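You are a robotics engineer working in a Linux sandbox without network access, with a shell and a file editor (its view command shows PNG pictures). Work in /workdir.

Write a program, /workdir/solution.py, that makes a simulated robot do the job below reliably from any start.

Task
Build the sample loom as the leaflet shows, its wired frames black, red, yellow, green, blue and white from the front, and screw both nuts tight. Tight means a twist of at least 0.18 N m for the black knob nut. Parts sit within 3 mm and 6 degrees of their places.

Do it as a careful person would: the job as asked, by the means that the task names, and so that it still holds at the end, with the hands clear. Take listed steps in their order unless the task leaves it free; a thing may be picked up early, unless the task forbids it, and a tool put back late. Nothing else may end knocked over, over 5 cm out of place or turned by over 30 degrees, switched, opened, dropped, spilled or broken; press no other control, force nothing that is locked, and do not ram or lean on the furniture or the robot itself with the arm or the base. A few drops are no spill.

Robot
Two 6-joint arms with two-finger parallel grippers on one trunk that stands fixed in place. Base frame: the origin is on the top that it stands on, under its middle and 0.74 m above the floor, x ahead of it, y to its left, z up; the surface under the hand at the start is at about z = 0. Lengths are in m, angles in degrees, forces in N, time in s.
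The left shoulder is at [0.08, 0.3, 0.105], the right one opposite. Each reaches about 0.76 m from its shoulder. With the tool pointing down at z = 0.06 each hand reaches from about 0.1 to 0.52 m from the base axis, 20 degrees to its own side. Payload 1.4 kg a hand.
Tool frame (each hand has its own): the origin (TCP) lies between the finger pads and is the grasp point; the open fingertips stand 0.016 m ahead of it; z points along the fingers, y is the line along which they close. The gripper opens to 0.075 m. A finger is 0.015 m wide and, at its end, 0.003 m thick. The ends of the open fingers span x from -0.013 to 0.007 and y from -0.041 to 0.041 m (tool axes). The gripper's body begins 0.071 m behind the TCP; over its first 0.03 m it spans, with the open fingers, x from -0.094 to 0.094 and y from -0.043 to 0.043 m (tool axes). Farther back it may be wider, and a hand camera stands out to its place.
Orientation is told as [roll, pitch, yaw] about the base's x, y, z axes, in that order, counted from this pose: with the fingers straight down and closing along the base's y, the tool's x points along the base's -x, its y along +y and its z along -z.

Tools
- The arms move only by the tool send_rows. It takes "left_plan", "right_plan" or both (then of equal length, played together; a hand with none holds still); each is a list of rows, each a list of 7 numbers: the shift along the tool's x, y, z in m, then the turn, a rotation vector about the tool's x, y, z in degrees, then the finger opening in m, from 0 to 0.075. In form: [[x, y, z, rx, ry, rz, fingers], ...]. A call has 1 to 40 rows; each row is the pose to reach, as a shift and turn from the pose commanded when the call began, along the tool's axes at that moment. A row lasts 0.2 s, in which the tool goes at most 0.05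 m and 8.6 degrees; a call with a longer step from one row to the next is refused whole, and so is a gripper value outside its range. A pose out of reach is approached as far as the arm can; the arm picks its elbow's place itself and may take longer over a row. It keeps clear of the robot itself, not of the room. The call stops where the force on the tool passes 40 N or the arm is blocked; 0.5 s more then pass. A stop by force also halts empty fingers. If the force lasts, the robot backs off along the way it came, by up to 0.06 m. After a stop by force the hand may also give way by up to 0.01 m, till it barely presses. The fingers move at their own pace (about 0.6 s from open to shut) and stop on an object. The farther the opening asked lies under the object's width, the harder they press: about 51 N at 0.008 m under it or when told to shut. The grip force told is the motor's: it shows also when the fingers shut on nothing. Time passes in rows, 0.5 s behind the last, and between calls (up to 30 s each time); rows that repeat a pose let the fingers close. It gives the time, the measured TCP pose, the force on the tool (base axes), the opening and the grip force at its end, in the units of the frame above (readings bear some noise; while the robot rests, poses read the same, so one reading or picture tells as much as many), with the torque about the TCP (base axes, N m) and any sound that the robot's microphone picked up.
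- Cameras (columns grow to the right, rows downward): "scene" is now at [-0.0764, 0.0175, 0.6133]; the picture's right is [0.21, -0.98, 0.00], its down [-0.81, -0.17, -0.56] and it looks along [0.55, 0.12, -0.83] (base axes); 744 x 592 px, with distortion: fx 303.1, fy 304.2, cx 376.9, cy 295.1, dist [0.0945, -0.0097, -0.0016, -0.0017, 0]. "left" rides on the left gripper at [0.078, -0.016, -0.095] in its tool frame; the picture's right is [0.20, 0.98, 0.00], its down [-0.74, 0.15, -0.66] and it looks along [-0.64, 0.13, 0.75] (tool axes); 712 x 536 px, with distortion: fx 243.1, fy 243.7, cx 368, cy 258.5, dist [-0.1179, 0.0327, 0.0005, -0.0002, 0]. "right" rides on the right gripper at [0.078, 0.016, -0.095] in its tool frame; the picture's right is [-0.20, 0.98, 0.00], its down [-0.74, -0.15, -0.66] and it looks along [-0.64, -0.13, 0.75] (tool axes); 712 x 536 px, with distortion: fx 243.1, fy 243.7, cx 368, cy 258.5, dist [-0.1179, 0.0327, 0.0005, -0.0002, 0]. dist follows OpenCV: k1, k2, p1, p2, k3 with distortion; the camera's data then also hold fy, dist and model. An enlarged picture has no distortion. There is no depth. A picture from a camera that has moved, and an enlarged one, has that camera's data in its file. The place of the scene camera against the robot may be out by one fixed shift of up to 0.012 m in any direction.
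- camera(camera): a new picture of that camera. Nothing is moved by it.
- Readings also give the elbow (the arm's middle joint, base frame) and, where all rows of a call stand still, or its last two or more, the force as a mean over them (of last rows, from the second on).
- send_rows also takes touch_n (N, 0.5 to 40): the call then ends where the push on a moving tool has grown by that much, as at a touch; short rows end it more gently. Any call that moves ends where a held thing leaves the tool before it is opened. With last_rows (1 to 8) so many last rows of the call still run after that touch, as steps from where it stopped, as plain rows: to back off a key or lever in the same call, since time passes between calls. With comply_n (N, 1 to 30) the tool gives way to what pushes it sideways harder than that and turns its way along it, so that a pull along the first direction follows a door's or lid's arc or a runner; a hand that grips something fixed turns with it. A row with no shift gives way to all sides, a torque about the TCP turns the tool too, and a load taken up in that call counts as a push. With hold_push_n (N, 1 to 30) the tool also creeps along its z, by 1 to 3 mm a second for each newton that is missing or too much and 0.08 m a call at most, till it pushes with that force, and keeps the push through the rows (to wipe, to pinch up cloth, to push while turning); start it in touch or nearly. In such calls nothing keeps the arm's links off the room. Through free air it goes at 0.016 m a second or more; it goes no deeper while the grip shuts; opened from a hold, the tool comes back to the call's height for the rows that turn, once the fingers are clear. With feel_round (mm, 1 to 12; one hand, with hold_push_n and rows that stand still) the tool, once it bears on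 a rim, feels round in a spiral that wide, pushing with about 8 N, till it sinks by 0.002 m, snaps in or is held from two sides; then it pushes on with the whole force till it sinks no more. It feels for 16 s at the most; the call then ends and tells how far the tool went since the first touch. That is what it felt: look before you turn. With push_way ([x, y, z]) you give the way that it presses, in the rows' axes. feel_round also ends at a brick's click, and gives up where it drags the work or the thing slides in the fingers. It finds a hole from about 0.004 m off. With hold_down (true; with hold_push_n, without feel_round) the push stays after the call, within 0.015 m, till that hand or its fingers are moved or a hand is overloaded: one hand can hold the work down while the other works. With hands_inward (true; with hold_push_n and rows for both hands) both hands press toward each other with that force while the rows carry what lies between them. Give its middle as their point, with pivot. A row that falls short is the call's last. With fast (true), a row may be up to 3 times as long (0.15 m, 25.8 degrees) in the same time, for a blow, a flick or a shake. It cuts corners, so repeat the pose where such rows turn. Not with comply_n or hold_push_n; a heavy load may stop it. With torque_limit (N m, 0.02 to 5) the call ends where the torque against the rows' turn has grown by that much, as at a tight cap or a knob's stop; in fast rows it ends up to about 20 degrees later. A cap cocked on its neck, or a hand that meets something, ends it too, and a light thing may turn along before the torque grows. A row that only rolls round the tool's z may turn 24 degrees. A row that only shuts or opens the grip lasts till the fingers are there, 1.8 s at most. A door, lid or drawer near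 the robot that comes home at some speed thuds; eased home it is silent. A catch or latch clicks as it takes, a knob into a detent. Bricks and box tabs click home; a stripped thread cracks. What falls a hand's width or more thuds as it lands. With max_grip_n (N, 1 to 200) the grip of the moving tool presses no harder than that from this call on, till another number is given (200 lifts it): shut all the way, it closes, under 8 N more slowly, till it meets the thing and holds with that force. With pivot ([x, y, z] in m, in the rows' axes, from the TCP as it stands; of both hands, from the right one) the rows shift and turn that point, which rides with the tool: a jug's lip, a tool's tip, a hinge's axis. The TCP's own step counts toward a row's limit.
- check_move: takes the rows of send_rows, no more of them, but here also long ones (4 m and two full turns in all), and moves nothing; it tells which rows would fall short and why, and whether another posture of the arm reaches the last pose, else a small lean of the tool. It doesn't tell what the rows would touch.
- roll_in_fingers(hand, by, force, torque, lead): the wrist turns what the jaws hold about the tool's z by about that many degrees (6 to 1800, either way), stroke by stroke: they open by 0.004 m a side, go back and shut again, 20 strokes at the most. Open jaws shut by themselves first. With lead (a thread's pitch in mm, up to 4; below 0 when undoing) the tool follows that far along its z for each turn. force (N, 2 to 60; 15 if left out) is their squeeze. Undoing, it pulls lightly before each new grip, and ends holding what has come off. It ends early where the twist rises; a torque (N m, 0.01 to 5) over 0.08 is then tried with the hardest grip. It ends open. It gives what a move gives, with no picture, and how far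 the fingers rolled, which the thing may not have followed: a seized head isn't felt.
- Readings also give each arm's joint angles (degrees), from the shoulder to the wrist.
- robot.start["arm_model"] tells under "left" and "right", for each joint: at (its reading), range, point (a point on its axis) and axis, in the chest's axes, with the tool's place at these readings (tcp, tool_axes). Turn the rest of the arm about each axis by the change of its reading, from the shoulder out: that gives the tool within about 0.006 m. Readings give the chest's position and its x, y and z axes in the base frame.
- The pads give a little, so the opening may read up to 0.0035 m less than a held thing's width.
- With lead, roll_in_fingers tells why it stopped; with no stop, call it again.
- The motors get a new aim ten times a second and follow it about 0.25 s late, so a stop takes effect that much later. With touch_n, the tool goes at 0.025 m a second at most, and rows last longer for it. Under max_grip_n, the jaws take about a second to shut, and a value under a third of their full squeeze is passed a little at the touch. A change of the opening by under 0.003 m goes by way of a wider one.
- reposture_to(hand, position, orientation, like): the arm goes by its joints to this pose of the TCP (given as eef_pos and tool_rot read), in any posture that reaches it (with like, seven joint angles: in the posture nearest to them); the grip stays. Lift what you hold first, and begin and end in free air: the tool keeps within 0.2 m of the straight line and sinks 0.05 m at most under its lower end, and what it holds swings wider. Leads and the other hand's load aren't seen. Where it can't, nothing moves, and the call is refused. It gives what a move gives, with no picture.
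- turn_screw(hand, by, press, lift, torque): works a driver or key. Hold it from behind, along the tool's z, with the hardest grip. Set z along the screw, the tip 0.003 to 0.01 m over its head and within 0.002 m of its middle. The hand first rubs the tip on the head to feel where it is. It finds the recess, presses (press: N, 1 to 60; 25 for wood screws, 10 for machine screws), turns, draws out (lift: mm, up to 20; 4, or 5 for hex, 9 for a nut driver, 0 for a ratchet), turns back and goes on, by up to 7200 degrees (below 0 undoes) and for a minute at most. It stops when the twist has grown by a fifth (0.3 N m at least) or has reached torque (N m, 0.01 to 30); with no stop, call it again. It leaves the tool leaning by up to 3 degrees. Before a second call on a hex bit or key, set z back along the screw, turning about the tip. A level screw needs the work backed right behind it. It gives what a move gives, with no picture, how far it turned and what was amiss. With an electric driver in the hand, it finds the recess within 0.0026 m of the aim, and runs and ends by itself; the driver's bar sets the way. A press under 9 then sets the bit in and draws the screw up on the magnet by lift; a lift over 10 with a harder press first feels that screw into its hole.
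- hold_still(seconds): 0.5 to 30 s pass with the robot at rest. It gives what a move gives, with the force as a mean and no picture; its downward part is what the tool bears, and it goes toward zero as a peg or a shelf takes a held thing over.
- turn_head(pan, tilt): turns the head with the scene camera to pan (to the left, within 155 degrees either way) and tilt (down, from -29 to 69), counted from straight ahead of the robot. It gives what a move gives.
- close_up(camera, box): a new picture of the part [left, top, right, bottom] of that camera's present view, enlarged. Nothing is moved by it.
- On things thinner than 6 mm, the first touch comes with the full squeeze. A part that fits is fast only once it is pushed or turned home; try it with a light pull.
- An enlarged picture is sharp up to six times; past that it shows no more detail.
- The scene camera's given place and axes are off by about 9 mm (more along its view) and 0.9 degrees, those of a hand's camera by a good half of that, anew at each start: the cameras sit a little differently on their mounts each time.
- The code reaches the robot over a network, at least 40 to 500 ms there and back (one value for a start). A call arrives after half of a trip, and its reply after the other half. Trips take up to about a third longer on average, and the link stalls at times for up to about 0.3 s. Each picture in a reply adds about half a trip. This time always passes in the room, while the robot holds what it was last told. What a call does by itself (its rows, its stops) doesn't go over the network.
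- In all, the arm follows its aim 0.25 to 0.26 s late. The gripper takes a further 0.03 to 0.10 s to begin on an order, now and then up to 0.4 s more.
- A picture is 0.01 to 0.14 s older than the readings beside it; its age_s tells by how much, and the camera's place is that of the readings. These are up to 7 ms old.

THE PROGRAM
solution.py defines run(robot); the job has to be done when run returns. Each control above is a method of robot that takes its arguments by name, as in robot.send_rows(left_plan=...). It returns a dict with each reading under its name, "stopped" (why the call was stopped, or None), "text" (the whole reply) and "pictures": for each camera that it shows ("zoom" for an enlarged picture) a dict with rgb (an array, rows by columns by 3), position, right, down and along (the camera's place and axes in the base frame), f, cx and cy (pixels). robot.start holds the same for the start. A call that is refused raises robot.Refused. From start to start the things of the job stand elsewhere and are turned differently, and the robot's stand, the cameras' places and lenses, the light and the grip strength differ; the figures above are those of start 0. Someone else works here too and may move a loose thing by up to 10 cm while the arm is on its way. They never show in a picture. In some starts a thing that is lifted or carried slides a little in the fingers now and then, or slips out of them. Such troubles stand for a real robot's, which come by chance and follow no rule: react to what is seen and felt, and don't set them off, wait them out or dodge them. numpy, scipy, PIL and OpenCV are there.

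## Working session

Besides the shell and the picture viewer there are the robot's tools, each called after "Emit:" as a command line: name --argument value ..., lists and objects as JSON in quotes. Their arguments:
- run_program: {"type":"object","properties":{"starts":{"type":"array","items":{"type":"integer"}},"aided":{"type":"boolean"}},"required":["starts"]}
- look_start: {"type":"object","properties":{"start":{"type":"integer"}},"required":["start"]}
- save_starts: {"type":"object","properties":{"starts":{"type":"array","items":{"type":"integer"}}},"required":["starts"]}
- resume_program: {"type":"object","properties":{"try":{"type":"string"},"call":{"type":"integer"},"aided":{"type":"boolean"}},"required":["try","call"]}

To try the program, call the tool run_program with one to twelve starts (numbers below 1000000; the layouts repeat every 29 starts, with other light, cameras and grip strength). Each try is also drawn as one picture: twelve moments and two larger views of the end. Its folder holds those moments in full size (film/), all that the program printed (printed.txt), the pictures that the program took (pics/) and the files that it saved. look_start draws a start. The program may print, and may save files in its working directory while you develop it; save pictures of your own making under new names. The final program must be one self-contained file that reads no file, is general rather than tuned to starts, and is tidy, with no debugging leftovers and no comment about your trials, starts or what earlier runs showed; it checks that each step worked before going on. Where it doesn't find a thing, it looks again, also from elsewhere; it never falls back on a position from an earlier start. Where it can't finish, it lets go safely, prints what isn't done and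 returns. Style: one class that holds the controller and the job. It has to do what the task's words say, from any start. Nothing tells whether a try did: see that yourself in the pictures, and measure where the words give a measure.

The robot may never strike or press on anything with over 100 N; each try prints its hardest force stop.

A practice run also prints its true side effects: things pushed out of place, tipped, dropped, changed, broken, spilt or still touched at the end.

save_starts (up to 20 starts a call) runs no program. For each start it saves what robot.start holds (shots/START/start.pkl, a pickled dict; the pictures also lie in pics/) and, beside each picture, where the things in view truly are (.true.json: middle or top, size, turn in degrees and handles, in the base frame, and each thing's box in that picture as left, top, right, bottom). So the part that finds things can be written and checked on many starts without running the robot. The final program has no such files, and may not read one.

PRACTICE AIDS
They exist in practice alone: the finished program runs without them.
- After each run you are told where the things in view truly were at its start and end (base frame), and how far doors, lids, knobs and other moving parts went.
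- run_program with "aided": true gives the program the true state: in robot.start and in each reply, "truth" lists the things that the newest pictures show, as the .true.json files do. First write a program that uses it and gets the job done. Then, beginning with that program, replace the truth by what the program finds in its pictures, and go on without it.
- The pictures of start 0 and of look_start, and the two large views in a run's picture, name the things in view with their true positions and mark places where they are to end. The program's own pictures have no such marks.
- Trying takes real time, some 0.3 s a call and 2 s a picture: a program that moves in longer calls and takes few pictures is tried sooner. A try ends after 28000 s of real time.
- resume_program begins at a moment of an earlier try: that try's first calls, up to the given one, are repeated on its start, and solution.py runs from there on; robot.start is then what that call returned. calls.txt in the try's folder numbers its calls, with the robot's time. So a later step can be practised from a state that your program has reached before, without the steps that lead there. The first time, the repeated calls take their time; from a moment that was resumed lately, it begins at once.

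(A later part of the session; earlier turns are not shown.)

```bash
cd /workdir; cat src/g_robot.py
```

```text
# ---------------------------------------------------------------- the controller and the job

class Setback(Exception):
    """A step did not work out as planned."""
    weight = 1


class Missing(Setback):
    """A search of the whole table was in vain."""
    weight = 5


PARKED = np.array([112, 20, 55, 82, 0, 0])
ARM_ERRORS = np.array([[1.0, 1.0, 1.0, 2.0, 2.5, 3.5], [0, 0.4, 0.5, 1.5, 1.5, 0.5], [0.06] * 6])
BACKLASH = np.array([-0.12, 0, 0, 0, -0.05, -0.05])
ARM_RESIDUAL = spread(1.2, 0.3)
SLIDES = np.array([1, 0, 1, 0, 1, 0])
WIDE_SLIP = spread([6, 0.3, 6], [0.5, 10, 0.5])
SIDE_PLAY = spread([0.35, 0.35, 0.1], [0.5, 0.06, 0.12])
KIT = ('base', 'leaflet', 'full rack', 'side', 'side', 'warp', 'cloth', 'rail', 'bar', 'bar', 'nut', 'nut', 'stand')
STEPS = ([('side', offset(y=side * GROOVE, z=16)) for side in (-1, 1)]
         + [('warp', offset(80, z=51)), ('cloth', offset(-80, z=51)), ('bar', offset(111, z=68)), ('bar', offset(-111, z=68))]
         + [(name, offset(x, z=46)) for name, x in reversed(list(zip(FRAMES, SLOTS)))]
         + [('rail', offset(z=137))] + [('nut', offset(y=side * STUD, z=151)) for side in (-1, 1)])
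ENTRY = {'warp': 45, 'cloth': 45, 'bar': 20, 'rail': 24, 'nut': 12, **dict.fromkeys(FRAMES, 85)}
RUB = ((2.5, 0, 0), (-2.5, 0, 0), (0, 2, 0), (0, -2, 0), (0, 0, 1.5), (0, 0, -1.5))
HELD_UP, SEATED = 5.5 * MM, 2.8 * MM
ATTEMPTS, TRIES_PER_GRIP = 16, 5
STROKE, PITCH, LIGHT_GRIP, TIGHT = 100, 1.25 * MM, 11, 0.36
SURROUNDINGS = np.array([(x, y, 0) for x in BOTH for y in BOTH]) * 0.19
SLANTS = np.array([(rot('z', yaw) @ rot('y', slant))[:, 2] for slant in (0, 20, 40) for yaw in range(0, 360 if slant else 1, 45)])
LEANS = ((0, 0), (90, 3), (-90, 3), (180, 6))
RAISED = {'side': 3.0, 'leaflet': 3.0}
USUAL_TURNS = {'base': 15, 'full rack': 9, 'stand': 9, 'leaflet': 9, 'side': 12, 'nut': 0}
SURE = {'cloth': 0.4, 'stand': 0.42, 'bar': 0.55, 'rail': 0.55, 'nut': 0.55}


class LoomBuilder:
    """Keeps one estimate of the arms, the cameras and the things on the table, and builds the loom with it."""

    def __init__(self, robot):
        self.robot, self.rng, self.kit = robot, np.random.default_rng(0), make_kit()
        self.cov, self.tracked, self.lenses = np.zeros((0, 0)), [], {}
        self.things = [make_body('mast', pose(), self.kit['mast'])]
        self.things += [make_body('foot', pose(place), self.kit['foot']) for place in FOOT.values()]
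        self.lost = [self.add_thing(name) for name in KIT]
        self.base, self.marks, self.job = self.lost[0], self.lost[:1], None
        self.head = self.add_camera('scene', None, spread(9, 0.9))
        self.arms = [self.add_arm(hand) for hand in SIDE]
        self.sense(robot.start)
        self.calibrate_mounts()

    # ------------------------------------------------------------ the estimate

    def track(self, body, cov):
        """Takes a body into the estimate, or forgets what was known of it."""
        if not len(body.slots):
            body.slots = len(self.cov) + np.arange(len(cov))
            self.cov = np.pad(self.cov, (0, len(cov)))
            self.tracked.append(body)
        self.cov[body.slots], self.cov[:, body.slots] = 0, 0
        self.cov[np.ix_(body.slots, body.slots)] = cov
        return body

    def loosen(self, body, cov):
        self.cov[np.ix_(body.slots[-6:], body.slots[-6:])] += cov

    def fade(self, body, kept, cov):
        """Forgets a share of what was known of a body's pose."""
        slots = body.slots[-6:]
        self.cov[slots] *= np.reshape(kept, (-1, 1))
        self.cov[:, slots] *= kept
        self.loosen(body, cov)

    def accept(self, result):
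        self.cov = (result.cov + result.cov.T) / 2
        for body in self.tracked:
            body.T = body.T @ nudge(body.lever @ result.step[body.slots])
        for arm in self.arms:
            fitted = arm.tool.T
            arm.errors = arm.errors + result.step[arm.tool.slots[:-6]].reshape(3, 6)
            self.pose_arm(arm)
            arm.residual = gap(forward(arm.hand, arm.joints), fitted)
            arm.tool.T = fitted

    def motion(self, body, T):
        """How a frame at T that rides on the body moves, in its own axes, with each figure of the estimate."""
        lever = np.zeros((6, len(self.cov)))
        for link in lineage(body):
            if len(link.slots):
                lever[:, link.slots] += adjoint(inverse(T) @ place_of(link)) @ link.lever
        return lever

    def doubt(self, body, other, T):
        """The deviations of a frame at T on one body against another body."""
        lever = self.motion(body, T) - self.motion(other, T)
        return np.sqrt(np.abs(np.diag(lever @ self.cov @ lever.T)))

    def put(self, body, T, cov, parent=None):
        body.T, body.parent, body.lever = T if parent is None else inverse(place_of(parent)) @ T, parent, np.eye(6)
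        self.track(body, cov)

    def put_as_seen(self, body, T, camera):
        """Sets a thing on the table where a camera shows it, and as wrong as that camera is."""
        self.put(body, T, np.zeros((6, 6)))
        sight = carry(inverse(T), place_of(camera)[None, :3, 3])[0]
        lever = np.diag([1.0, 1, 0, 0, 0, 1])
        lever[:2, 2] = -sight[:2] / sight[2]
        lever = lever @ self.motion(camera, T)
        self.cov[body.slots] = lever @ self.cov
        self.cov[:, body.slots] = self.cov @ lever.T
        self.loosen(body, spread([4, 4, RAISED.get(body.name, 0.2)], [0.15, 0.15, 2.5]))

    def add_camera(self, name, parent, cov):
        picture = self.robot.start['pictures'][name]
        T = camera_pose(picture) if parent is None else inverse(parent.T) @ camera_pose(picture)
        camera = self.track(make_body(name, T, parent=parent), cov)
        self.lenses[name] = make_shot(picture, camera)
        return camera

    def add_arm(self, hand):
        """An arm's errors are, for each joint, an offset, a sag under its weight and a backlash."""
        T = read_pose(self.robot.start, hand)
        tool = self.track(make_body(hand, T, self.kit['palm']), np.diag(np.r_[ARM_ERRORS.ravel() ** 2, np.diag(ARM_RESIDUAL)]))
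        return SimpleNamespace(
            hand=hand, tool=tool, camera=self.add_camera(hand, tool, spread([4.5, 4.5, 5.5], 0.4)),
            fingers=[make_body('finger', pose(), self.kit[hand, side], tool) for side in BOTH],
            limbs=[make_body('limb', pose(), self.kit['limb']) for _ in range(2)],
            aim=T, read=joint_angles(hand, T), way=np.zeros(6), play=np.zeros(6), droop=np.zeros(6),
            errors=np.array([np.zeros(6), np.zeros(6), BACKLASH]), residual=np.zeros(6),
            opening=OPEN, width=OPEN, load=None, least=0.0, parked=False, synced=False, shunned=[])

    def pose_arm(self, arm):
        causes = np.array([np.ones(6), weight_on_joints(arm.hand, arm.read), arm.way])
        arm.joints = arm.read + (arm.errors * causes).sum(0)
        points, _, T = arm_chain(arm.hand, arm.joints)
        arm.tool.T = T @ nudge(arm.residual)
        slope = jacobian(arm.hand, arm.joints) * DEG
        arm.tool.lever = np.hstack([slope * cause for cause in causes] + [np.eye(6)])
        for finger, side in zip(arm.fingers, BOTH):
            finger.T = pose((0, side * arm.width / 2, 0))
        for limb, a, b in zip(arm.limbs, points[1:], points[2:]):
            limb.T = facing(a, b)

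    def sense(self, reply):
        """Follows the arms by their readings; what the arms' errors do not explain fades as they move."""
        self.reply = reply
        for arm in self.arms:
            read = joint_angles(arm.hand, read_pose(reply, arm.hand))
            moved, arm.read, arm.width = read - arm.read, read, reply[arm.hand + '_grip_width']
            arm.way = np.clip(arm.way + moved / 0.14, -1, 1)
            kept = np.exp(-np.linalg.norm(moved) / 20)
            arm.residual = arm.residual * kept
            self.fade(arm.tool, kept, (1 - kept ** 2) * ARM_RESIDUAL)
            self.pose_arm(arm)

    def call(self, control, **arguments):
        try:
            self.sense(getattr(self.robot, control)(**arguments))
        except self.robot.Refused as refusal:
            raise Setback(f'{control} was refused: {refusal}') from None
        return self.reply

    # ------------------------------------------------------------ moving

    def postures(self, arm, tools):
        return joint_angles(arm.hand, tools @ inverse(nudge(arm.residual)))

    def fixtures(self, *ignored):
        return [(body.shape, place_of(body)) for body in self.things if not among(body, ignored)]

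    def obstacles(self, arm, *ignored):
        others = [body for other in self.arms if other is not arm for body in (other.tool, *other.limbs)]
        return self.fixtures(arm.load, *ignored) + [(body.shape, place_of(body)) for body in others]

    def room(self, arm, joints, balls, obstacles):
        """How far the hand, as the balls fill it, and the forearm stay from things in each posture."""
        points, _, tools = arm_chain(arm.hand, joints)
        forearms = facing(points[:, 2], points[:, 3])
        return np.min([clearance(tools, balls, obstacles), clearance(forearms, FOREARM_BALLS, obstacles) + 0.005,
                       upper_arm_gap(arm.hand, joints, balls[::3]) - 0.012], axis=0)

    def send(self, arm, poses, **options):
        """Plays poses as rows. Returns False if the arm was stopped or could not get there."""
        rows = rows_between(arm.aim, poses)
        while len(rows):
            turned = np.cumsum(np.linalg.norm(gap(np.concatenate([[arm.aim], rows[:-1]]), rows)[:, 3:], axis=1))
            part, rows = np.split(rows, [min(40, np.searchsorted(turned, 170 * DEG))])
            steps = gap(arm.aim, part)
            plan = np.c_[steps[:, :3], steps[:, 3:] / DEG, np.full(len(part), arm.opening)]
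            reply = self.call('send_rows', **{arm.hand + '_plan': plan.tolist()}, **options)
            arm.aim, arm.parked = part[-1], False
            short = any('out of reach' in key for key in reply)
            if short:
                arm.shunned.append(arm.joints)
            if short or reply['stopped']:
                arm.aim = read_pose(reply, arm.hand)
                for each in self.arms:
                    self.sync(each)
                return False
        return True

    def sync(self, arm):
        """Makes the pose that the robot holds as commanded, which rows are counted from, equal to the aim."""
        turn = Rotation.from_matrix(arm.aim[:3, :3] @ DOWN).as_euler('xyz', degrees=True)
        try:
            reply = self.call('reposture_to', hand=arm.hand, position=arm.aim[:3, 3].tolist(), orientation=turn.tolist(),
                              like=list(self.reply[arm.hand + '_joint angles']))
            arm.synced = not reply['stopped']
        except Setback:
            arm.synced = False

    def follow(self, arm, path, free=True):
        """Leads the arm through postures. Each joint is told as much more as its friction will hold it back."""
        start, last, aim = arm.read, arm.joints.copy(), joint_angles(arm.hand, arm.aim)
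        behind, way, aims = aim - start - arm.droop, np.zeros(6), []
        for joints in path:
            going, weight = np.abs(joints - last) > 0.04, weight_on_joints(arm.hand, joints)
            way = np.where(going, np.sign(joints - last), way)
            read = joints - (arm.errors * [np.ones(6), weight, way]).sum(0)
            play = JOINT_PLAY + PLAY_PER_LOAD * np.abs(weight) + arm.play
            lead = np.maximum(play, np.minimum(way * behind, play + 0.3) * (np.abs(read - start) < 0.5) * free)
            if not aims and len(path) > 1:
                aims.append(np.where(going & (way * behind < 0.7 * play), start + arm.droop + 0.7 * way * play, aim))
            aim, last = np.where(going, read + arm.droop + way * lead, aim), np.where(going, joints, last)
            aims.append(aim)
        arrived = self.send(arm, forward(arm.hand, np.clip(aims, JOINT_LOW - [2, 2, 8, 2, 2, 2], JOINT_HIGH + 2)))
        if arrived and free and arm.synced:
            surplus = (aim - arm.read - arm.droop - way * play) * (way * arm.way > 0.9) * (np.abs(arm.read - start) > 0.12)
            arm.play = np.clip(arm.play + 0.12 * way * surplus, -0.5 * JOINT_PLAY, 0.8 * JOINT_PLAY)
            arm.droop = np.clip(arm.droop + 0.12 * surplus, -0.5, 0.5)
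        self.check_grip(arm)
        return arrived

    def check_grip(self, arm):
        if arm.load is not None and arm.width < arm.least:
            raise Setback('it slipped out of the fingers')

    def glide(self, arm, tools, pace=5.0, free=True):
        """Moves the true tool along straight lines, by so many millimetres a row; if not free, it may touch things."""
        path = self.postures(arm, rows_between(arm.tool.T, tools, pace * MM, 0.45 * pace))
        if leeway(path).min() < min(-4, leeway(arm.joints) - 1):
            arm.shunned.append(arm.joints)
            raise Setback('the way is out of reach')
        if not self.follow(arm, path, free) and free:
            raise Setback('the hand was stopped')

    def settle(self, arm, goal, focus, tolerance):
        """Brings a frame that rides on the tool to a goal, as far as the readings tell."""
        for _ in range(7):
            error = gap(arm.tool.T @ focus, goal) / tolerance
            lever = adjoint(inverse(focus)) @ jacobian(arm.hand, arm.joints) * DEG / tolerance[:, None]
            step = best_correction(lever, error)
            if np.abs(error).max() < 1 or not step.any():
                return
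            if np.abs(error).max() > 8:
                self.glide(arm, [goal @ inverse(focus)], 10)
            elif not self.follow(arm, [arm.joints + step]):
                raise Setback('the hand was stopped')

    def travel(self, arm, goal):
        """Takes the arm, and what it holds, round everything else to a posture."""
        balls, obstacles = np.vstack(hand_balls(arm.camera.T, max(arm.opening, arm.width))), self.obstacles(arm)
        if arm.load is not None:
            balls = np.vstack([balls, np.c_[carry(arm.load.T, arm.load.shape.balls[:, :3]), arm.load.shape.balls[:, 3]]])
        corners = plan_path(arm.hand, arm.joints, goal, lambda q: self.room(arm, q, balls, obstacles), self.rng)
        if corners is None:
            arm.shunned.append(goal)
            raise Setback('no free way for the arm')
        path, last = [], arm.joints
        for corner in corners:
            line = joint_line(last, corner, 0.03)
            path += [(last + line[0]) / 2, *line[:-1], (corner + [last, *line][-2]) / 2, corner]
            last = corner
        if not self.follow(arm, path):
            raise Setback('the arm was stopped on its way')
        self.sync(arm)
        self.check_grip(arm)

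    def park(self, arm):
        if not arm.parked:
            self.travel(arm, PARKED * [SIDE[arm.hand], 1, 1, 1, 1, 1])
            arm.parked = True

    def take_up(self, arm):
        """Clears the table for one arm."""
        for other in self.arms:
            if other is not arm:
                self.park(other)

    def set_fingers(self, arm, opening, **options):
        arm.opening = float(np.clip(opening, 0, OPEN))
        self.send(arm, [arm.aim], **options)

    # ------------------------------------------------------------ looking

    def scenery(self):
        return self.things + [body for arm in self.arms for body in (arm.tool, *arm.fingers, *arm.limbs)]

    def photograph(self, camera, points, border=12):
        """An enlarged picture that takes in the points, as far as they are in view."""
        lens = self.lenses[camera.name]
        spots = np.clip(pixels(lens, points), 0, lens.size)
        low, high = spots.min(0) - border, spots.max(0) + border
        size = lens.size * np.clip(((high - low) / lens.size).max(), 0.17, 1)
        low = np.clip((low + high - size) / 2, 0, lens.size - size)
        reply = self.robot.close_up(camera=camera.name, box=np.r_[low, low + size].astype(int).tolist())
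        if camera.parent is not None:
            self.loosen(camera.parent, spread(0.25, 0.06))
        self.loosen(camera, spread(0.04, 0.012))
        return make_shot(reply['pictures']['zoom'], camera)

    def see(self, shot, targets, enough=0.3, doubt=None):
        """Improves the estimate by a picture of the targets. Returns whether they were seen.

        Where they fit badly, they are tried again with that much more doubt about the first one's pose.
        """
        best, slots = None, np.ix_(targets[0].slots, targets[0].slots)
        for extra in [0] + [doubt] * (doubt is not None):
            cov = self.cov.copy()
            cov[slots] += extra
            result = fit(shot, targets, self.scenery(), cov, self.rng)
            if result and result.count >= (25 if targets[0].name == 'nut' else 50) and result.score > enough:
                best, enough = result, result.score + 0.05
                if result.score > 0.5:
                    break
        if best:
            self.accept(best)
        return best is not None

    def find(self, body, views, any_turn=False):
        """Searches pictures, each with its centre and half size on the table, for a thing that rests there."""
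        turn = 90 if any_turn and body.name != 'nut' else USUAL_TURNS.get(body.name, 90)
        rests = [offset(z=body.shape.rest / MM, yaw=yaw) for yaw in np.arange(-turn, turn + 1, 3)]
        others = [b for b in self.scenery() if not among(body, lineage(b))]
        found = [(score, T, shot) for shot, *area in views for score, T in spot(shot, body.shape, rests, others, *area)]
        taken = [(b.shape, place_of(b)) for b in self.things if among(b, others) and b.name not in ('stand', 'foot')]
        found = [(score - 0.2 * missed(body, T), T, shot)
                 for score, T, shot in found if clearance(T[None], body.shape.balls, taken, False)[0] > -2.5 * MM]
        found.sort(key=lambda entry: -entry[0])
        if body is self.base and len(self.marks) > 1:
            found.insert(0, (0.0, body.T, min(views, key=lambda view: np.linalg.norm(view[1] - body.T[:3, 3]))[0]))
        before, best = (body.T, body.parent, self.cov.copy()), None
        for score, T, shot in found[:4]:
            if best is not None and score < 0.8 * found[0][0]:
                break
            self.put_as_seen(body, T, shot.camera)
            result = fit(shot, [body], self.scenery() + [body], self.cov, self.rng, 2)
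            if result is not None and result.count >= 20:
                result.score -= 0.06 * missed(body, T)
                result.score -= 2 * max(0, colour_misfit(shot, body, others, self.rng) - 0.12) * (body.name in ('cloth', 'warp'))
                if result.score > (best[1].score if best else SURE.get(body.name, 0.45)):
                    best = T, result
        if best is None:
            body.T, body.parent, self.cov = before
            return False
        body.T = best[0]
        self.accept(best[1])
        return True
```

```bash
cd /workdir; cat src/h_look.py src/i_plan.py
```

```text
    def calibrate_mounts(self):
        """Finds how each camera sits on its hand by the open fingers in the first pictures."""
        for arm in self.arms:
            self.see(self.lenses[arm.hand], arm.fingers)

    def overview(self):
        """Enlarged pictures of the whole table from the head, with both arms out of the way."""
        for arm in self.arms:
            self.park(arm)
        centres, half = [np.array([0.36, y, 0]) for y in (-0.26, 0.17, 0.6)], np.array([0.33, 0.23])
        corners = np.array([(x, y, 0) for x in BOTH for y in BOTH]) * np.r_[half + [0, 0.04], 0]
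        return [(self.photograph(self.head, centre + corners, 0), centre, half) for centre in centres]

    def look_from(self, arm, centre, earlier=()):
        """Brings a hand's camera over a place, from another side than in the earlier pictures. Returns a picture or None."""
        self.take_up(arm)
        way = centre[:2] - FOOT[arm.hand][:2]
        yaw, back, z, tilt = np.array(list(itertools.product(
            range(-90, 91, 30), (0, 0.06, 0.12, 0.18, 0.24), (0.19, 0.23), (-15, 0, 10, 20, 30)))).T
        bearing = np.arctan2(way[1], way[0]) / DEG + yaw
        tools = tool_pose(centre * [1, 1, 0] - rot('z', bearing)[..., 0] * back[:, None] + np.outer(z, [0, 0, 1]), bearing, tilt)
        joints, cameras = self.postures(arm, tools), tools @ arm.camera.T
        sight = unit(centre - cameras[:, :3, 3])
        aimed = (sight * (cameras @ offset(roll=14))[:, :3, 2]).sum(1)
        cost = sight[:, 2] - 3 * aimed + np.linalg.norm(centre - cameras[:, :3, 3], axis=1) + np.abs(yaw) / 1000
        for shot in earlier:
            cost += 0.8 * np.exp(7 * (sight @ unit(centre - place_of(shot.camera)[:3, 3]) - 1))
        balls = np.vstack(hand_balls(arm.camera.T, OPEN))
        cost[(leeway(joints) < 4) | (self.room(arm, joints, balls, self.obstacles(arm)) < 0.02)] = np.inf
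        if np.isinf(cost.min()):
            return None
        if arm.load is None:
            arm.opening = OPEN
        self.travel(arm, joints[cost.argmin()])
        return self.photograph(arm.camera, centre + SURROUNDINGS, 0)

    def freeze(self, shot):
        """Fixes a picture's camera and scenery as they stand now, so that it stays true when the arms move on."""
        landmarks = [body for body in self.things if among(body, self.marks) or body.name in ('rack', 'stand')]
        if landmarks:
            self.see(shot, landmarks)
        shot.camera = make_body(shot.camera.name, place_of(shot.camera))
        shot.scenery = [make_body(body.name, place_of(body), body.shape) for body in self.scenery()]
        shot.table = np.c_[(0, 0.7), self.span(0.1, 0.4)]
        return shot

    def look_round(self, part, centre):
        """Pictures of the place where a part is sought, from the head and, from several sides, from the hands."""
        for arm in self.arms:
            self.park(arm)
        shots = [self.freeze(self.photograph(self.head, centre + SURROUNDINGS, 0))]
        near, far = self.arms[::1 if centre[1] > 0 else -1]
        for arm in [far] * int(abs(centre[1]) < 0.25) + [near] * 4:
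            if len(shots) < 5 and (shot := self.look_from(arm, centre, shots)):
                self.search([body for body in self.lost if body.name != part.name], [(shot, centre * [1, 1, 0], NEARBY)])
                shots.append(self.freeze(shot))
        return shots

    def add_thing(self, name):
        body = self.track(make_body(name, pose(), self.kit[name]), np.zeros((6, 6)))
        body.seat, body.seated, body.fallen, body.missed = None, False, False, []
        return body

    def take_in(self, body):
        self.lost = [other for other in self.lost if other is not body]
        self.things.append(body)

    def span(self, left, right):
        """The range of y that the kit takes up on the table, with a margin on each side."""
        places = [place_of(body)[1, 3] for body in self.things if body.name not in ('mast', 'foot')] or (-0.2, 0.4)
        return min(places) - right, max(places) + left

    def search(self, bodies, views, any_turn=False):
        """Looks for lost things, and takes in those that show; of a doubtful one it only notes the place."""
        for body in bodies:
            if self.find(body, views, any_turn) and not body.fallen and not missed(body, body.T):
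                self.take_in(body)
                if body.name == 'full rack':
                    self.name_frames(body, min(views, key=lambda view: np.linalg.norm(view[1] - body.T[:3, 3]))[0])

    def name_frames(self, rack, shot):
        rack.name, rack.shape = 'rack', self.kit['rack']
        places = [rack.T @ offset(x=x, z=6) for x in RACK_SLOTS]
        for name, T in zip(name_colours(np.array([top_colour(shot, T) for T in places])), places):
            self.things.append(self.add_thing(name))
            self.put(self.things[-1], T, spread([0.4, 1.5, 0.3], [0.3, 1.2, 0.3]), rack)

    def track_down(self, part, centre):
        """Looks from all sides for a part that may lie any way round a place."""
        centre = np.r_[centre[:2], 0.04]
        T = trace(self.look_round(part, centre), part, centre, self.fixtures(), self.rng)
        if T is not None:
            self.put(part, upright(part.name, T), spread(2.5, 2.5))
            self.take_in(part)
            part.fallen = True

    def survey_views(self, first):
        """Pictures of the table, each with its centre and half size: from the head, then from the hands."""
        yield self.overview()
        hidden = [place_of(body)[:3, 3] + [0.06, 0.08, 0] for body in self.things if body.name in ('side', 'base', 'rack')]
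        grid = [np.array([x, y, 0]) for y in np.linspace(*self.span(0, 0.2), 5)[::-1] for x in (0.22, 0.45)]
        for centre in first + hidden + grid:
            shot = self.look_from(self.arms[int(centre[1] < 0)], centre)
            if shot is not None:
                yield [(shot, centre * [1, 1, 0], NEARBY)]

    def hunt(self, wanted):
        """Looks for lost things until none of the wanted names is lost.

        A part that fell is sought where it fell. Others most likely stand on the table, but one that does not
        show there is sought where it was last, and wherever its colour shows.
        """
        def missing():
            return [body for body in self.lost if body.name in wanted]

        def visit(part, centre):
            if among(part, self.lost) and all(np.linalg.norm((centre - place)[:2]) > 0.08 for place in visited):
                visited.append(centre)
                self.track_down(part, centre)

        visited = []
        for part in missing():
            if part.fallen:
                visit(part, part.T[:3, 3])
        if not missing():
            return
        for views in self.survey_views([body.T[:3, 3] for body in missing() if body.T[:3, 3].any()]):
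            self.search(list(self.lost), views)
            self.search(missing(), views, True)
            parts = [body for body in missing() if body.name in dict(STEPS)]
            shots = [self.freeze(shot) for shot, *_ in views] if parts else []
            for part in parts:
                for centre in (part.T[:3, 3], colour_clue(shots, part.shape, self.span(0.06, 0.3))):
                    if centre is not None and centre.any():
                        visit(part, centre)
            if not missing():
                return
        raise Missing('not found: ' + ', '.join(body.name for body in missing()))

    def survey(self):
        """Finds the kit, then shows the base to each hand, which tells how that arm's readings are off."""
        self.hunt(('base', 'full rack', 'side'))
        for arm in reversed(self.arms):
            earlier = []
            while shot := self.look_from(arm, self.base.T[:3, 3], earlier):
                if self.see(shot, [self.base], 0.42):
                    break
                earlier.append(self.freeze(shot))
                if len(earlier) == 3:
                    self.lose(self.base)
                    raise Setback('the base is not where it was')

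    def first_move(self):
        """Lifts both hands clear of what may stand under them, before anything is known."""
        for arm in self.arms:
            swing, T = rot('z', arm.joints[0]), arm.tool.T
            high = pose(T[:3, 3] + swing @ [-0.015, 0, 0.085], swing @ rot('y', -20) @ swing.T @ T[:3, :3])
            self.follow(arm, self.postures(arm, rows_between(T, [raised(T, 0.015), high], 0.016)), False)

    def inspect(self, arm, part, enough, doubt):
        """Takes a close look at a part. Returns whether it is about where it was thought to be."""
        around = carry(place_of(part), part.shape.balls[:, :3])
        return self.see(self.photograph(arm.camera, self.in_view(arm.camera, around), 25), [part], enough, doubt)

    def in_view(self, camera, points):
        shown = in_picture(self.lenses[camera.name], pixels(self.lenses[camera.name], points))
        return points[shown] if shown.any() else points

    def look_at(self, arm, part, doubt=None):
        """Measures a part against the loom with a hand's camera and the head's. Returns whether each of them showed."""
        own = carry(place_of(part), part.shape.balls[:, :3])
        near = np.vstack([carry(place_of(body), body.shape.balls[:, :3]) for body in self.marks])
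        near = near[np.linalg.norm(near[:, None] - own[::3], axis=2).min(1) < 0.06]
        loom_seen = part_seen = False
        for camera in (arm.camera, self.head):
            shot = self.photograph(camera, self.in_view(camera, np.vstack([own, near])))
            loom_seen |= self.see(shot, self.marks, 0.4, spread([6, 6, 0], [0, 0, 2]))
            part_seen |= self.see(shot, [part], 0.32, None if part_seen else doubt)
        return loom_seen, part_seen

    def watch(self, job):
        """Finds how the held part stands to the loom."""
        self.expect_slip(job, 0.3)
        loom_seen, part_seen = self.look_at(job.arm, job.part)
        if not loom_seen:
            self.lose(self.base)
            raise Setback('the base is not where it was')
        return part_seen or self.inspect(job.arm, job.part, 0.35, WIDE_SLIP)

    # ------------------------------------------------------------ planning

    def posture_costs(self, arm, stations, opening, obstacles):
        """What each of many ways to stand costs; a way is a tool pose in each of the stations."""
        joints = self.postures(arm, np.array(stations))
        spare = leeway(joints).min(0)
        costs = np.where(spare > 0, 0.12 * np.maximum(0, 20 - spare) + 0.3 * np.maximum(0, 7 - spare), np.inf)
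        costs += 0.1 * np.maximum(0, 42 + BEND - joints[..., 2].min(0))
        for shunned in arm.shunned:
            costs += 1.5 * np.exp(-(joint_distance(joints, shunned).min(0) / 0.04) ** 2)
        fingers, housing = hand_balls(arm.camera.T, opening)
        own_foot = [(self.kit['foot'], pose(FOOT[arm.hand]))]
        for tools, postures in zip(stations, joints):
            kept = np.flatnonzero(costs < np.inf)
            if len(kept):
                wide = self.room(arm, postures[kept], housing, obstacles) / MM
                close = np.minimum(clearance(tools[kept], fingers, obstacles, False), clearance(tools[kept], fingers, []) + 0.004) / MM
                own = np.minimum(clearance(tools[kept], np.vstack([fingers[::4], housing]), own_foot, False),
                                 upper_arm_gap(arm.hand, postures[kept], housing)) / MM
                trunk = np.linalg.norm(carry(tools[kept], np.vstack([fingers, housing])[:, :3]) - TRUNK, axis=-1).min(1) / MM
                crowded = np.maximum(0, [14 - wide, 5 - wide, 4 - close, 45 - own, 88 - trunk]).T @ [0.08, 0.4, 0.2, 0.04, 0.07]
                costs[kept] += np.where((wide > 1) & (close > -0.5), crowded, np.inf)
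        return costs

    def way_out(self, part):
        """The shift that lifts a part clear of everything; one that has fallen may have to go slantwise."""
        T, others = place_of(part), self.fixtures(part)
        ways, lengths = SLANTS if part.fallen else SLANTS[:1], np.arange(0.01, 0.18, 0.01)
        shifts = ways[:, None] * lengths[:, None]
        snags = depth_inside(carry(T, filling(part.shape, 300, self.rng)) + shifts[:, :, None], others).mean(2).cumsum(1)
        gaps = clearance(pose(shifts.reshape(-1, 3)) @ T, part.shape.balls, others, False).reshape(snags.shape)
        costs = snags / MM + 0.5 * (1 - ways[:, 2:]) + lengths + 9 * (gaps < 5 * MM) + 99 * (shifts[..., 2] < 0.025)
        return pose(shifts.reshape(-1, 3)[costs.argmin()])

    def taking_costs(self, arm, part, grips, width, lift):
        """What it costs to bring the open hand down to each grip of a part, and to lift it."""
        T = place_of(part)
        tools = T @ grips
        rises = height_to_clear(tools, part.shape, T)
        stations = [tools, withdrawn(tools, rises / 2), withdrawn(tools, rises), lift @ tools]
        costs = self.posture_costs(arm, stations, width + 0.009, self.fixtures(part))
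        kept = np.flatnonzero(costs < np.inf)
        costs[kept[~slides_off(tools[kept], part.shape, T, np.vstack(hand_balls(arm.camera.T, width + 0.009)))]] = np.inf
        return costs + 0.2 * arm.parked

    def plan(self, part, seat):
        """The best arm and grip to take a part from where it lies through the stations to its seat; or None."""
        turns, turn_costs = symmetries(part.name)
        lift, goal, best = self.way_out(part), self.base.T @ seat, None
        for arm in self.arms:
            for grip in fitting_grips(part.name, part.shape, arm.camera.T):
                held = (turns[:, None] @ grip.tools).reshape(-1, 4, 4)
                taking = self.taking_costs(arm, part, held, grip.width, lift).reshape(len(turns), -1) + turn_costs[:, None]
                if np.isinf(taking.min()):
                    continue
                ways = [goal @ station @ held for station in self.stations(part.name, seat)]
                ways.append(withdrawn(ways[-1], height_to_clear(ways[-1], part.shape, goal) - 0.01))
                giving = self.posture_costs(arm, ways, grip.width + 0.004, self.fixtures(part)) + self.blindness(arm, part, held)
                giving = giving.reshape(len(turns), -1) + turn_costs[:, None]
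                costs = grip.costs + taking.min(0) + giving.min(0)
                k = costs.argmin()
                if costs[k] < (best.cost if best else np.inf):
                    first, second = turns[taking[:, k].argmin()], turns[giving[:, k].argmin()]
                    best = SimpleNamespace(
                        arm=arm, part=part, seat=seat, lift=lift, cost=costs[k], width=grip.width, tries=0,
                        grip=first @ grip.tools[k], hold=second @ grip.tools[k], turn=first @ inverse(second))
        return best

    def free_spots(self, part, T):
        """Random shifts and turns that lay a part, from a pose at the origin, clear of things on the table or the base."""
        (right, left), balls = self.span(0.04, 0.21), part.shape.balls[::5]
        balls = np.c_[carry(T, balls[:, :3]), balls[:, 3]]
        x, y, yaw = self.rng.uniform((0.1, right, 0), (0.55, left, 360), (3000, 3)).T
        spots = pose(np.c_[x, y, 0 * x], rot('z', yaw))
        spots = spots[(np.abs(carry(spots, balls[:, :3])[..., 1] - (left + right) / 2) < (left - right) / 2).all(1)]
        spots = spots[clearance(spots, balls, self.fixtures(part), False) > 0.022]
        if part.name != 'side' or T[2, 2] < 0.9:
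            return spots
        on_base = self.base.T @ [offset(y=y, z=16, yaw=yaw + turn) for y in range(-30, 31, 10) for yaw in (-8, 0, 8) for turn in (0, 180)]
        return np.vstack([spots, on_base[clearance(on_base, balls, self.fixtures(part, self.base), False) > 0.04]])

    def parking(self, part, options):
        """The best of some options (arm, grips, width, costs) to leave a part on a free spot, upright if that can be."""
        best = None
        for lean, lean_cost in LEANS:
            if best and best.cost < lean_cost + 2:
                break
            poses = lying(part.name, part.shape, lean)
            spots = self.free_spots(part, poses[0])
            for arm, grips, width, costs in options:
                tools, balls = poses[:, None] @ grips, np.vstack(hand_balls(arm.camera.T, width + 0.009))
                usable = (np.abs(tools[..., 2, 1]) < 0.3) & (tools[..., 2, 2] < -0.25) & (costs < np.inf)
                for row, turned, T in zip(usable, tools, poses):
                    row[row] = slides_off(turned[row], part.shape, T, balls)
                if not usable.any() or not len(spots):
                    continue
                (turn, k), places = self.rng.choice(np.argwhere(usable), 4000).T, self.rng.choice(spots, 4000)
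                tools = places @ tools[turn, k]
                totals = self.posture_costs(arm, [tools, withdrawn(tools, 0.04), withdrawn(tools, 0.07)], width + 0.012, self.fixtures(part))
                ways_home = np.linalg.norm((places - self.base.T)[:, :2, 3], axis=1)
                totals += costs[k] + lean_cost + 4 * (self.rng.permutation(ways_home) if lean else ways_home)
                i = totals.argmin()
                if totals[i] < (best.cost if best else np.inf):
                    best = SimpleNamespace(arm=arm, part=part, seat=None, cost=totals[i], width=width, grip=grips[k[i]],
                                           spot=places[i] @ poses[turn[i]])
        return best

    def plan_rescue(self, part):
        """The best arm and grip to take up a part that cannot be fitted as it lies, and to leave it lying better; or None."""
        lift = self.way_out(part)
        options = [(arm, grip.tools, grip.width, grip.costs + self.taking_costs(arm, part, grip.tools, grip.width, lift))
                   for arm in self.arms for grip in rescue_grips(part.name, part.shape, arm.camera.T)]
        job = self.parking(part, options)
        if job:
            job.lift = lift
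        return job

    def blindness(self, arm, part, tools):
        """A cost for the ends of a held part that the hand's camera would not see."""
        low, high = part.shape.low, part.shape.high
        ends = np.diag(np.arange(3) == np.argmax(high - low)) @ np.array([low, high]).T * 0.87
        ends = ends.T + [0, 0, low[2]]
        lens = self.lenses[arm.hand]
        spots = pixels(lens, carry(inverse(tools @ arm.camera.T), ends), pose())
        return 0.7 * (~in_picture(lens, spots, 25)).sum(1)

    def widest(self, job, tools, most):
        """How wide the fingers can open at the tool poses without coming near other things."""
        obstacles = self.obstacles(job.arm, job.part)
        for extra in np.arange(most, 0.005, -0.002):
            fingers = hand_balls(job.arm.camera.T, job.width + extra)[0]
            if min(clearance(tools, fingers, obstacles, False).min() - 0.003, clearance(tools, fingers, []).min()) > 0:
                break
        return min(OPEN, job.width + extra)
```

```bash
cd /workdir; cat src/j_job.py
```

```text
    # ------------------------------------------------------------ taking and giving

    def lose(self, part):
        if among(part, self.things):
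            part.T, part.parent, part.seat = place_of(part), None, None
            self.things = [body for body in self.things if body is not part]
            self.lost.append(part)

    def miss(self, part):
        self.lose(part)
        part.missed.append(part.T[:3, 3])

    def pick(self, job):
        arm, part, focus = job.arm, job.part, inverse(job.grip)
        self.take_up(arm)
        tool = place_of(part) @ job.grip
        rise = height_to_clear(tool, part.shape, place_of(part))
        arm.opening = self.widest(job, withdrawn(np.array([tool] * 2), [0, 0.012]), 0.024)
        self.travel(arm, self.postures(arm, withdrawn(tool, rise)))
        self.loosen(part, spread([1.5, 1.5, 0.2], [0.2, 0.2, 1.5]))
        if not self.inspect(arm, part, 0.44 if part.name == 'nut' else 0.36, spread([8, 8, 4], [3, 3, 6])):
            self.miss(part)
            raise Setback('it is not where it was')
        self.job = job
        self.settle(arm, withdrawn(place_of(part) @ job.grip, rise) @ focus, focus, sizes(2, 1.5))
        self.glide(arm, [withdrawn(place_of(part) @ job.grip, 0.003)], 8)
        if not self.inspect(arm, part, 0.33, spread([5, 5, 2], [2, 2, 4])):
            self.miss(part)
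            raise Setback('it is not between the fingers')
        self.settle(arm, place_of(part), focus, sizes(1, 0.8))
        slip = gap(pose(), inverse(arm.tool.T) @ place_of(part) @ job.grip) * SLIDES
        self.set_fingers(arm, 0, max_grip_n=200)
        arm.least = max(0.002, job.width - 0.005)
        if not arm.least < arm.width < job.width + 0.003:
            self.miss(part)
            raise Setback('the fingers did not close on it')
        self.put(part, arm.tool.T @ nudge(slip) @ focus, spread([1.5, 0.3, 1.5], [0.5, 2, 0.5]), arm.tool)
        arm.load, part.lever, part.seat, part.missed = part, adjoint(job.grip), None, []
        self.glide(arm, [job.lift @ arm.tool.T], 6)
        self.check_load(job)

    def check_load(self, job):
        """Finds how the part sits in the hand now."""
        self.expect_slip(job, 0.6)
        self.inspect(job.arm, job.part, 0.35, WIDE_SLIP)

    def release(self, job, parent):
        arm, part = job.arm, job.part
        self.set_fingers(arm, self.widest(job, withdrawn(np.array([arm.tool.T] * 2), [0, 0.012]), 0.016))
        self.put(part, place_of(part), spread(1.5, 1.2), parent)
        arm.load = None

    def withdraw(self, job):
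        """Takes the open hand up and away from a part."""
        self.job = None
        rise = height_to_clear(job.arm.tool.T, job.part.shape, place_of(job.part)) - 0.008
        self.glide(job.arm, [withdrawn(job.arm.tool.T, rise)], 6, False)

    def set_down(self, job):
        """Leaves the held part on a free spot, upright if that can be."""
        arm, part = job.arm, job.part
        way = self.parking(part, [(arm, inverse(part.T)[None], job.width, np.zeros(1))])
        if way is None:
            raise Setback('no free spot to set it down')
        self.travel(arm, self.postures(arm, raised(way.spot, 0.035) @ inverse(part.T)))
        self.check_load(job)
        self.look_at(arm, part)
        self.settle(arm, raised(way.spot, 0.015), part.T, sizes(2, 0.8))
        self.glide(arm, [raised(way.spot, -0.004) @ inverse(part.T)], 3, False)
        self.release(job, None)
        self.put(part, upright(part.name, way.spot), spread(2.5, 2))
        part.fallen = True
        self.withdraw(job)

    # ------------------------------------------------------------ fitting

    def seat_of(self, job):
        """Where the part belongs; what lies across the side frames goes by where these really stand."""
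        if job.part.name in ('side', 'rail', 'nut'):
            return self.base.T @ job.seat
        x, _, z = job.seat[:3, 3]
        right, left = sorted((carry(side.T, np.array([(x, 0, z - 0.016)]))[0] for side in self.marks[1:3]), key=lambda p: p[1])
        middle = np.r_[(left + right)[:2] / 2, z]
        return self.base.T @ pose(middle, rot('z', np.arctan2(right[0] - left[0], left[1] - right[1]) / DEG))

    def error(self, job, station):
        """The step from where the held part is to a station."""
        return gap(place_of(job.part) @ job.turn, self.seat_of(job) @ station)

    def end_errors(self, job):
        """How far each of the part's two ends is from where it belongs."""
        ends = np.outer(BOTH, {'side': (0.11, 0, 0), 'nut': (0, 0.01, 0)}.get(job.part.name, (0, 0.071, 0)))
        return carry(inverse(self.seat_of(job)) @ place_of(job.part) @ job.turn, ends) - ends

    def shortfall(self, job):
        return self.end_errors(job)[:, 2].max()

    def tool_at(self, job, station):
        return self.seat_of(job) @ station @ inverse(job.part.T @ job.turn)

    def far_end(self, job, axis):
        """The end of the part, along an axis of the base, that the hand's camera looks toward."""
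        return 1 if place_of(job.arm.camera)[:3, 2] @ self.base.T[:3, axis] > 0 else -1

    def line_up(self, job, station, tolerance, focus=pose()):
        """Looks and corrects until the held part is at a station, judged at a point of the part."""
        for _ in range(4):
            if not self.watch(job):
                raise Setback('the part does not show against the loom')
            before, goal = job.arm.read, self.seat_of(job) @ station @ focus
            if (np.abs(gap(place_of(job.part) @ job.turn @ focus, goal)) > tolerance).any():
                self.settle(job.arm, goal, job.part.T @ job.turn @ focus, 0.85 * tolerance)
            if joint_distance(job.arm.read, before) < 0.003:
                return

    def slide(self, job, stations, pace=2.0):
        """Leads the held part through stations where it may touch the loom."""
        self.glide(job.arm, [self.tool_at(job, station) for station in stations], pace, False)

    def descend(self, job, stations):
        """Goes down through stations in short moves; a part that is held up is rubbed about under a light push."""
        for station in stations:
            self.slide(job, [station], 4)
            if self.error(job, station)[2] < -HELD_UP:
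                level = raised(station, -self.error(job, station)[2] - 0.005)
                self.slide(job, [level @ offset(x, y, yaw=yaw) for x, y, yaw in RUB] + [station])
            if self.error(job, station)[2] < -HELD_UP:
                break
        self.measure(job)

    def measure(self, job):
        self.expect_shifts(job)
        self.watch(job)

    def expect_slip(self, job, slip):
        """A held part can slide and turn between the pads; every other way they bring it back to the middle."""
        kept = 0.6 + 0.4 * SLIDES
        job.part.T = nudge(gap(pose(), job.part.T @ job.grip) * kept) @ inverse(job.grip)
        self.fade(job.part, kept, spread([slip, 0.25, slip], [0.4, 1.6 * slip, 0.4]))

    def expect_shifts(self, job):
        """Touching may have shifted the base, the side frames in their grooves and the part in the fingers."""
        self.loosen(self.base, spread([1, 1, 0], [0, 0, 0.3]))
        self.loosen(job.arm.tool, spread(0.5, 0.1))
        self.expect_slip(job, 0.8)
        for side in self.marks[1:3]:
            self.put(side, self.base.T @ side.seat, SIDE_PLAY, self.base)

    def stations(self, name, seat):
        """The poses, told from its seat, that a part's way has to allow for."""
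        if name == 'side':
            lean = 7 * np.sign(seat[1, 3])
            return [offset(z=32, roll=lean), offset(z=15, roll=lean), offset()]
        if name == 'nut':
            return [offset(z=28, yaw=STROKE / 2), offset(z=12, yaw=STROKE / 2), offset(z=6), offset(yaw=-STROKE / 2)]
        return [offset(z=ENTRY[name] + 15), offset(z=ENTRY[name] / 2), offset()]

    def lower_side(self, job):
        """One corner goes into the groove first and is slid against its walls; the rest follows it down."""
        out, end = np.sign(job.seat[1, 3]), self.far_end(job, 0)
        corner = offset(x=124 * end, y=-6 * out)

        def station(back, aside, z, roll, pitch):
            return corner @ offset(-back * end, aside * out, z, roll * out, pitch * end) @ inverse(corner)

        self.line_up(job, station(5, 3, 14, 7, 4), sizes([1.5, 1, 1.5], [1.2, 0.8, 0.4]))
        self.slide(job, [station(5, 3, 6.5, 7, 4), station(5, -3.5, 6, 7, 4), station(5, -1.5, -1, 3, 4),
                         station(-2.5, -0.5, -1, 2, 4)])
        self.measure(job)
        self.slide(job, [station(-1.5, 0, -1, 1, 2), station(-0.5, 0, -2, 0, 0)], 3)
        self.measure(job)
        if self.shortfall(job) > SEATED:
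            self.slide(job, [offset(x * end, y, -2, yaw=yaw) for x, y, yaw in RUB] + [offset(z=-2)])
            self.measure(job)

    def lower_beam(self, job):
        self.line_up(job, offset(z=ENTRY[job.part.name] + 3), sizes([0.7, 1, 1.5], [1, 6, 0.4]))
        self.descend(job, [offset(z=z) for z in (37, 27, 18, 10, -1.5)])

    def lower_across(self, job):
        """One end goes into its notch first and is moved up to its side frame, which leaves room for the other.

        The outermost frames have a tall tooth on one side only, and are led down along it.
        """
        entry, end = ENTRY[job.part.name], self.far_end(job, 1)
        inward = -np.sign(job.seat[0, 3]) * (job.part.name in ('black', 'white'))
        self.line_up(job, offset(y=-4 * end, z=entry + 10, roll=-4 * end), sizes([0.7, 1.2, 1.5], [0.8, 1.2, 0.4]))
        self.slide(job, [offset(y=y * end, z=entry - 0.5, roll=-4 * end) for y in (-4, 2.5)])
        inside = offset(0.5 * inward, 0.7 * end, entry - 12)
        self.descend(job, [inside])
        if self.shortfall(job) > inside[2, 3] + 0.006:
            raise Setback('it did not enter the notches')
        self.descend(job, [offset(2 * inward * (z > 40), z=z, pitch=-inward * (z > 40))
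                           for z in (57, 45, 30, 14, -1.5) if z < entry - 18])

    def lower_rail(self, job):
        """One hole goes over its stud first; the other follows as the rail is brought level."""
        end = self.far_end(job, 1)
        hole = offset(y=STUD * end)

        def station(z, roll):
            return hole @ offset(z=z, roll=-roll * end) @ inverse(hole)

        self.line_up(job, station(26.5, 2.5), sizes([0.45, 0.45, 1], [0.6, 1.5, 0.25]), hole)
        self.slide(job, [station(18.5, 2.5)])
        self.measure(job)
        if (inverse(self.seat_of(job)) @ place_of(job.part) @ job.turn @ hole)[2, 3] > 0.0225:
            raise Setback('the first hole missed its stud')
        self.line_up(job, station(18, 2.5), sizes([0.45, 1.5, 1.2], [0.8, 1.5, 0.4]), inverse(hole))
        self.descend(job, [station(15, 0.3), station(7, 0), offset(z=-1.5)])

    def lower_nut(self, job):
        """The nut is set on the stud and turned under a light push, which lets it find the thread."""
        self.line_up(job, offset(z=16, yaw=STROKE / 2), sizes([0.5, 0.5, 1], [1, 1, 5]))
        self.slide(job, [offset(z=z, yaw=STROKE / 2) for z in (11, 6)])
        self.slide(job, [offset(z=5.5, yaw=yaw) for yaw in np.linspace(STROKE / 2, -STROKE / 2, 11)], 9)
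        self.measure(job)

    def confirm(self, job):
        """Looks at a part that was let go, and takes it as fitted if it lies in its seat."""
        part = job.part
        self.loosen(self.base, spread([1, 1, 0], [0, 0, 0.3]))
        if not self.look_at(job.arm, part, spread(5, 4))[1]:
            self.park(job.arm)
            self.put(part, self.seat_of(job) @ inverse(job.turn), spread(2, 2), self.base)
            if not self.look_at(job.arm, part)[1]:
                raise Setback('it does not show in its seat')
        if (np.abs(self.end_errors(job)) > [0.003, 0.004, SEATED]).any():
            raise Setback('it does not lie in its seat')
        part.seated = True
        self.put(part, self.seat_of(job), SIDE_PLAY, self.base)
        self.marks += [part] * (part.name in ('side', 'rail'))

    # ------------------------------------------------------------ screwing

    def tool_round(self, job, yaw, push=0.0):
        """The tool's pose at a nut that is on its stud."""
        return pose(place_of(job.part)[:3, 3], self.base.T[:3, :3]) @ offset(z=-push, yaw=yaw) @ job.hold

    def turn_to(self, job, start, end, push=0.0, free=False):
        yaws = np.linspace(start, end, int(abs(end - start) / 7.4) + 2)[1:]
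        self.glide(job.arm, [self.tool_round(job, yaw, push) for yaw in yaws], 22, free)

    def twist(self, job):
        """The torque with which the nut holds against the hand, as the motors feel it."""
        hand = job.arm.hand
        lever = job.arm.tool.T[:3, 3] - place_of(job.part)[:3, 3]
        return (self.reply[hand + '_ft_torque'] + np.cross(lever, self.reply[hand + '_wrist_force']))[2]

    def nut_height(self, job):
        return job.part.T[2, 3] - job.seat[2, 3]

    def reach_nut(self, job):
        """Brings the open fingers round a nut that is on its stud already."""
        self.take_up(job.arm)
        job.arm.opening = job.width + 0.02
        self.travel(job.arm, self.postures(job.arm, withdrawn(self.tool_round(job, -STROKE / 2), 0.035)))
        if not self.look_at_nut(job):
            self.lose(job.part)
            raise Setback('it is not on its stud')
        self.job = job
        self.glide(job.arm, [self.tool_round(job, -STROKE / 2)])

    def look_at_nut(self, job):
        self.loosen(self.base, spread([0.5, 0.5, 0], [0, 0, 0.3]))
        return self.look_at(job.arm, job.part, spread([0, 0, 3], 0))[1]

    def tighten(self, job):
        """Turns the nut in small steps with the full grip. Returns the yaw reached and whether it is tight."""
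        self.set_fingers(job.arm, 0, max_grip_n=200)
        yaw, firm = STROKE / 2, 0
        while firm < 2 and yaw > 0:
            self.turn_to(job, yaw, yaw - 2.5, 1.5)
            yaw -= 2.5
            twist = self.twist(job)
            firm += twist > TIGHT
            if twist < TIGHT / 2 and yaw <= STROKE / 2 - 5 and not firm:
                break
        return yaw, firm >= 2

    def screw_down(self, job):
        """Runs the nut down in strokes, with a grip so light that it slips when the nut meets the rail."""
        arm, nut, heights = job.arm, job.part, []
        self.put(nut, self.base.T @ raised(job.seat, self.nut_height(job)), spread([0.15, 0.15, 1], 0.3), self.base)
        for stroke in range(60):
            self.turn_to(job, -STROKE / 2, STROKE / 2, free=True)
            if stroke % 2 == 0:
                if not self.look_at_nut(job):
                    raise Setback('it does not show between the fingers')
                heights.append(self.nut_height(job))
            yaw, tight = self.tighten(job) if self.nut_height(job) < 0.0018 else (STROKE / 2, False)
            if not tight:
                self.set_fingers(arm, 0, max_grip_n=LIGHT_GRIP)
                self.turn_to(job, yaw, -STROKE / 2, 3 if self.nut_height(job) > 0.0075 else 0.5)
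            self.set_fingers(arm, job.width + 0.014, max_grip_n=200)
            if tight:
                nut.seated = True
                return self.withdraw(job)
            if len(heights) > 4 and heights[-5] - heights[-1] < 0.0008:
                break
            nut.T = raised(nut.T, -min(PITCH * STROKE / 360, max(0, self.nut_height(job))))
            self.loosen(nut, spread([0, 0, 0.3], 0))
        raise Setback('the nut does not run down')

    # ------------------------------------------------------------ the job

    def choose(self, name, seat):
        """Plans the next move of a part of that name; one that lies at this seat or has fallen goes before the others.

        A part that cannot well be fitted as it lies is first taken up and set down better.
        """
        for patience in (6, 6, 8, 10, 12, np.inf):
            self.hunt((name,))
            parts = [part for part in self.things if part.name == name and not part.seated]
            parts = ([part for part in parts if part.fallen]
                     or [part for part in parts if np.linalg.norm((self.base.T @ seat - place_of(part))[:3, 3]) < 0.03] or parts)
            job = min(filter(None, [self.plan(part, seat) for part in parts]), key=lambda job: job.cost, default=None)
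            if job and (job.cost < patience or not job.part.fallen):
                return job
            rescue = self.plan_rescue(job.part if job else parts[0])
            if job and (rescue is None or rescue.cost > job.cost):
                return job
            if rescue is None:
                self.miss(parts[0])
                break
            self.pick(rescue)
            self.set_down(rescue)
        raise Setback('no grip reaches both the part and its place')

    def fit_part(self, name, seat):
        self.hunt(('base',))
        if name == 'warp' and self.job is None and (hidden := [body for body in self.lost if not body.fallen]):
            self.search(hidden, self.overview())
        job = self.job or self.choose(name, seat)
        if name == 'nut' and np.array_equal(job.part.seat, seat):
            self.reach_nut(job)
            return self.screw_down(job)
        if job.arm.load is None:
            self.pick(job)
        job.tries += 1
        self.travel(job.arm, self.postures(job.arm, self.tool_at(job, self.stations(name, seat)[0])))
        self.check_load(job)
        self.expect_shifts(job)
        {'side': self.lower_side, 'warp': self.lower_beam, 'cloth': self.lower_beam, 'rail': self.lower_rail,
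         'nut': self.lower_nut}.get(name, self.lower_across)(job)
        if self.shortfall(job) > (0.0105 if name == 'nut' else SEATED):
            raise Setback('it does not go down')
        self.release(job, self.base)
        job.part.seat, job.part.fallen = seat, False
        if name == 'nut':
            return self.screw_down(job)
        self.withdraw(job)
        self.confirm(job)

    def recover(self):
        """After a setback, takes an empty hand away from what it was at, or a held part up out of the loom."""
        job = self.job
        if job is None:
            return
        arm = job.arm
        if arm.load is not None and arm.width < arm.least:
            arm.load, job.part.fallen = None, True
            self.lose(job.part)
        if arm.load is None:
            self.set_fingers(arm, max(arm.opening, job.width + 0.012), max_grip_n=200)
            return self.withdraw(job)
        if job.seat is None:
            return self.set_down(job)
        error = self.seat_of(job) @ self.stations(job.part.name, job.seat)[0] - place_of(job.part)
        if np.linalg.norm(error[:2, 3]) < 0.03 and error[2, 3] > 0.002:
            self.glide(arm, [raised(arm.tool.T, error[2, 3])], 5, False)
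        if job.tries >= TRIES_PER_GRIP:
            arm.shunned.append(arm.joints)
            self.set_down(job)
            self.lose(job.part)

    def insist(self, what, action, *arguments):
        """Tries a step again after each setback."""
        patience = ATTEMPTS
        while patience > 0:
            try:
                self.recover()
                return action(*arguments)
            except Setback as trouble:
                print(f'{what}: {trouble}')
                patience -= trouble.weight
        raise Setback(what)

    def leave(self):
        """Lets go of what is still held and takes both hands clear."""
        if self.job is not None:
            self.set_down(self.job)
        for arm in self.arms:
            self.park(arm)

    def build(self):
        left = list(STEPS)
        try:
            self.insist('lifting the hands', self.first_move)
            self.insist('finding the kit', self.survey)
            while left:
                self.insist(left[0][0], self.fit_part, *left[0])
                left.pop(0)
        except Setback:
            print('Not done: ' + ', '.join(name for name, _ in left))
        try:
            self.insist('taking the hands clear', self.leave)
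        except Setback:
            print('Not done: taking the hands clear')


def run(robot):
    LoomBuilder(robot).build()
```

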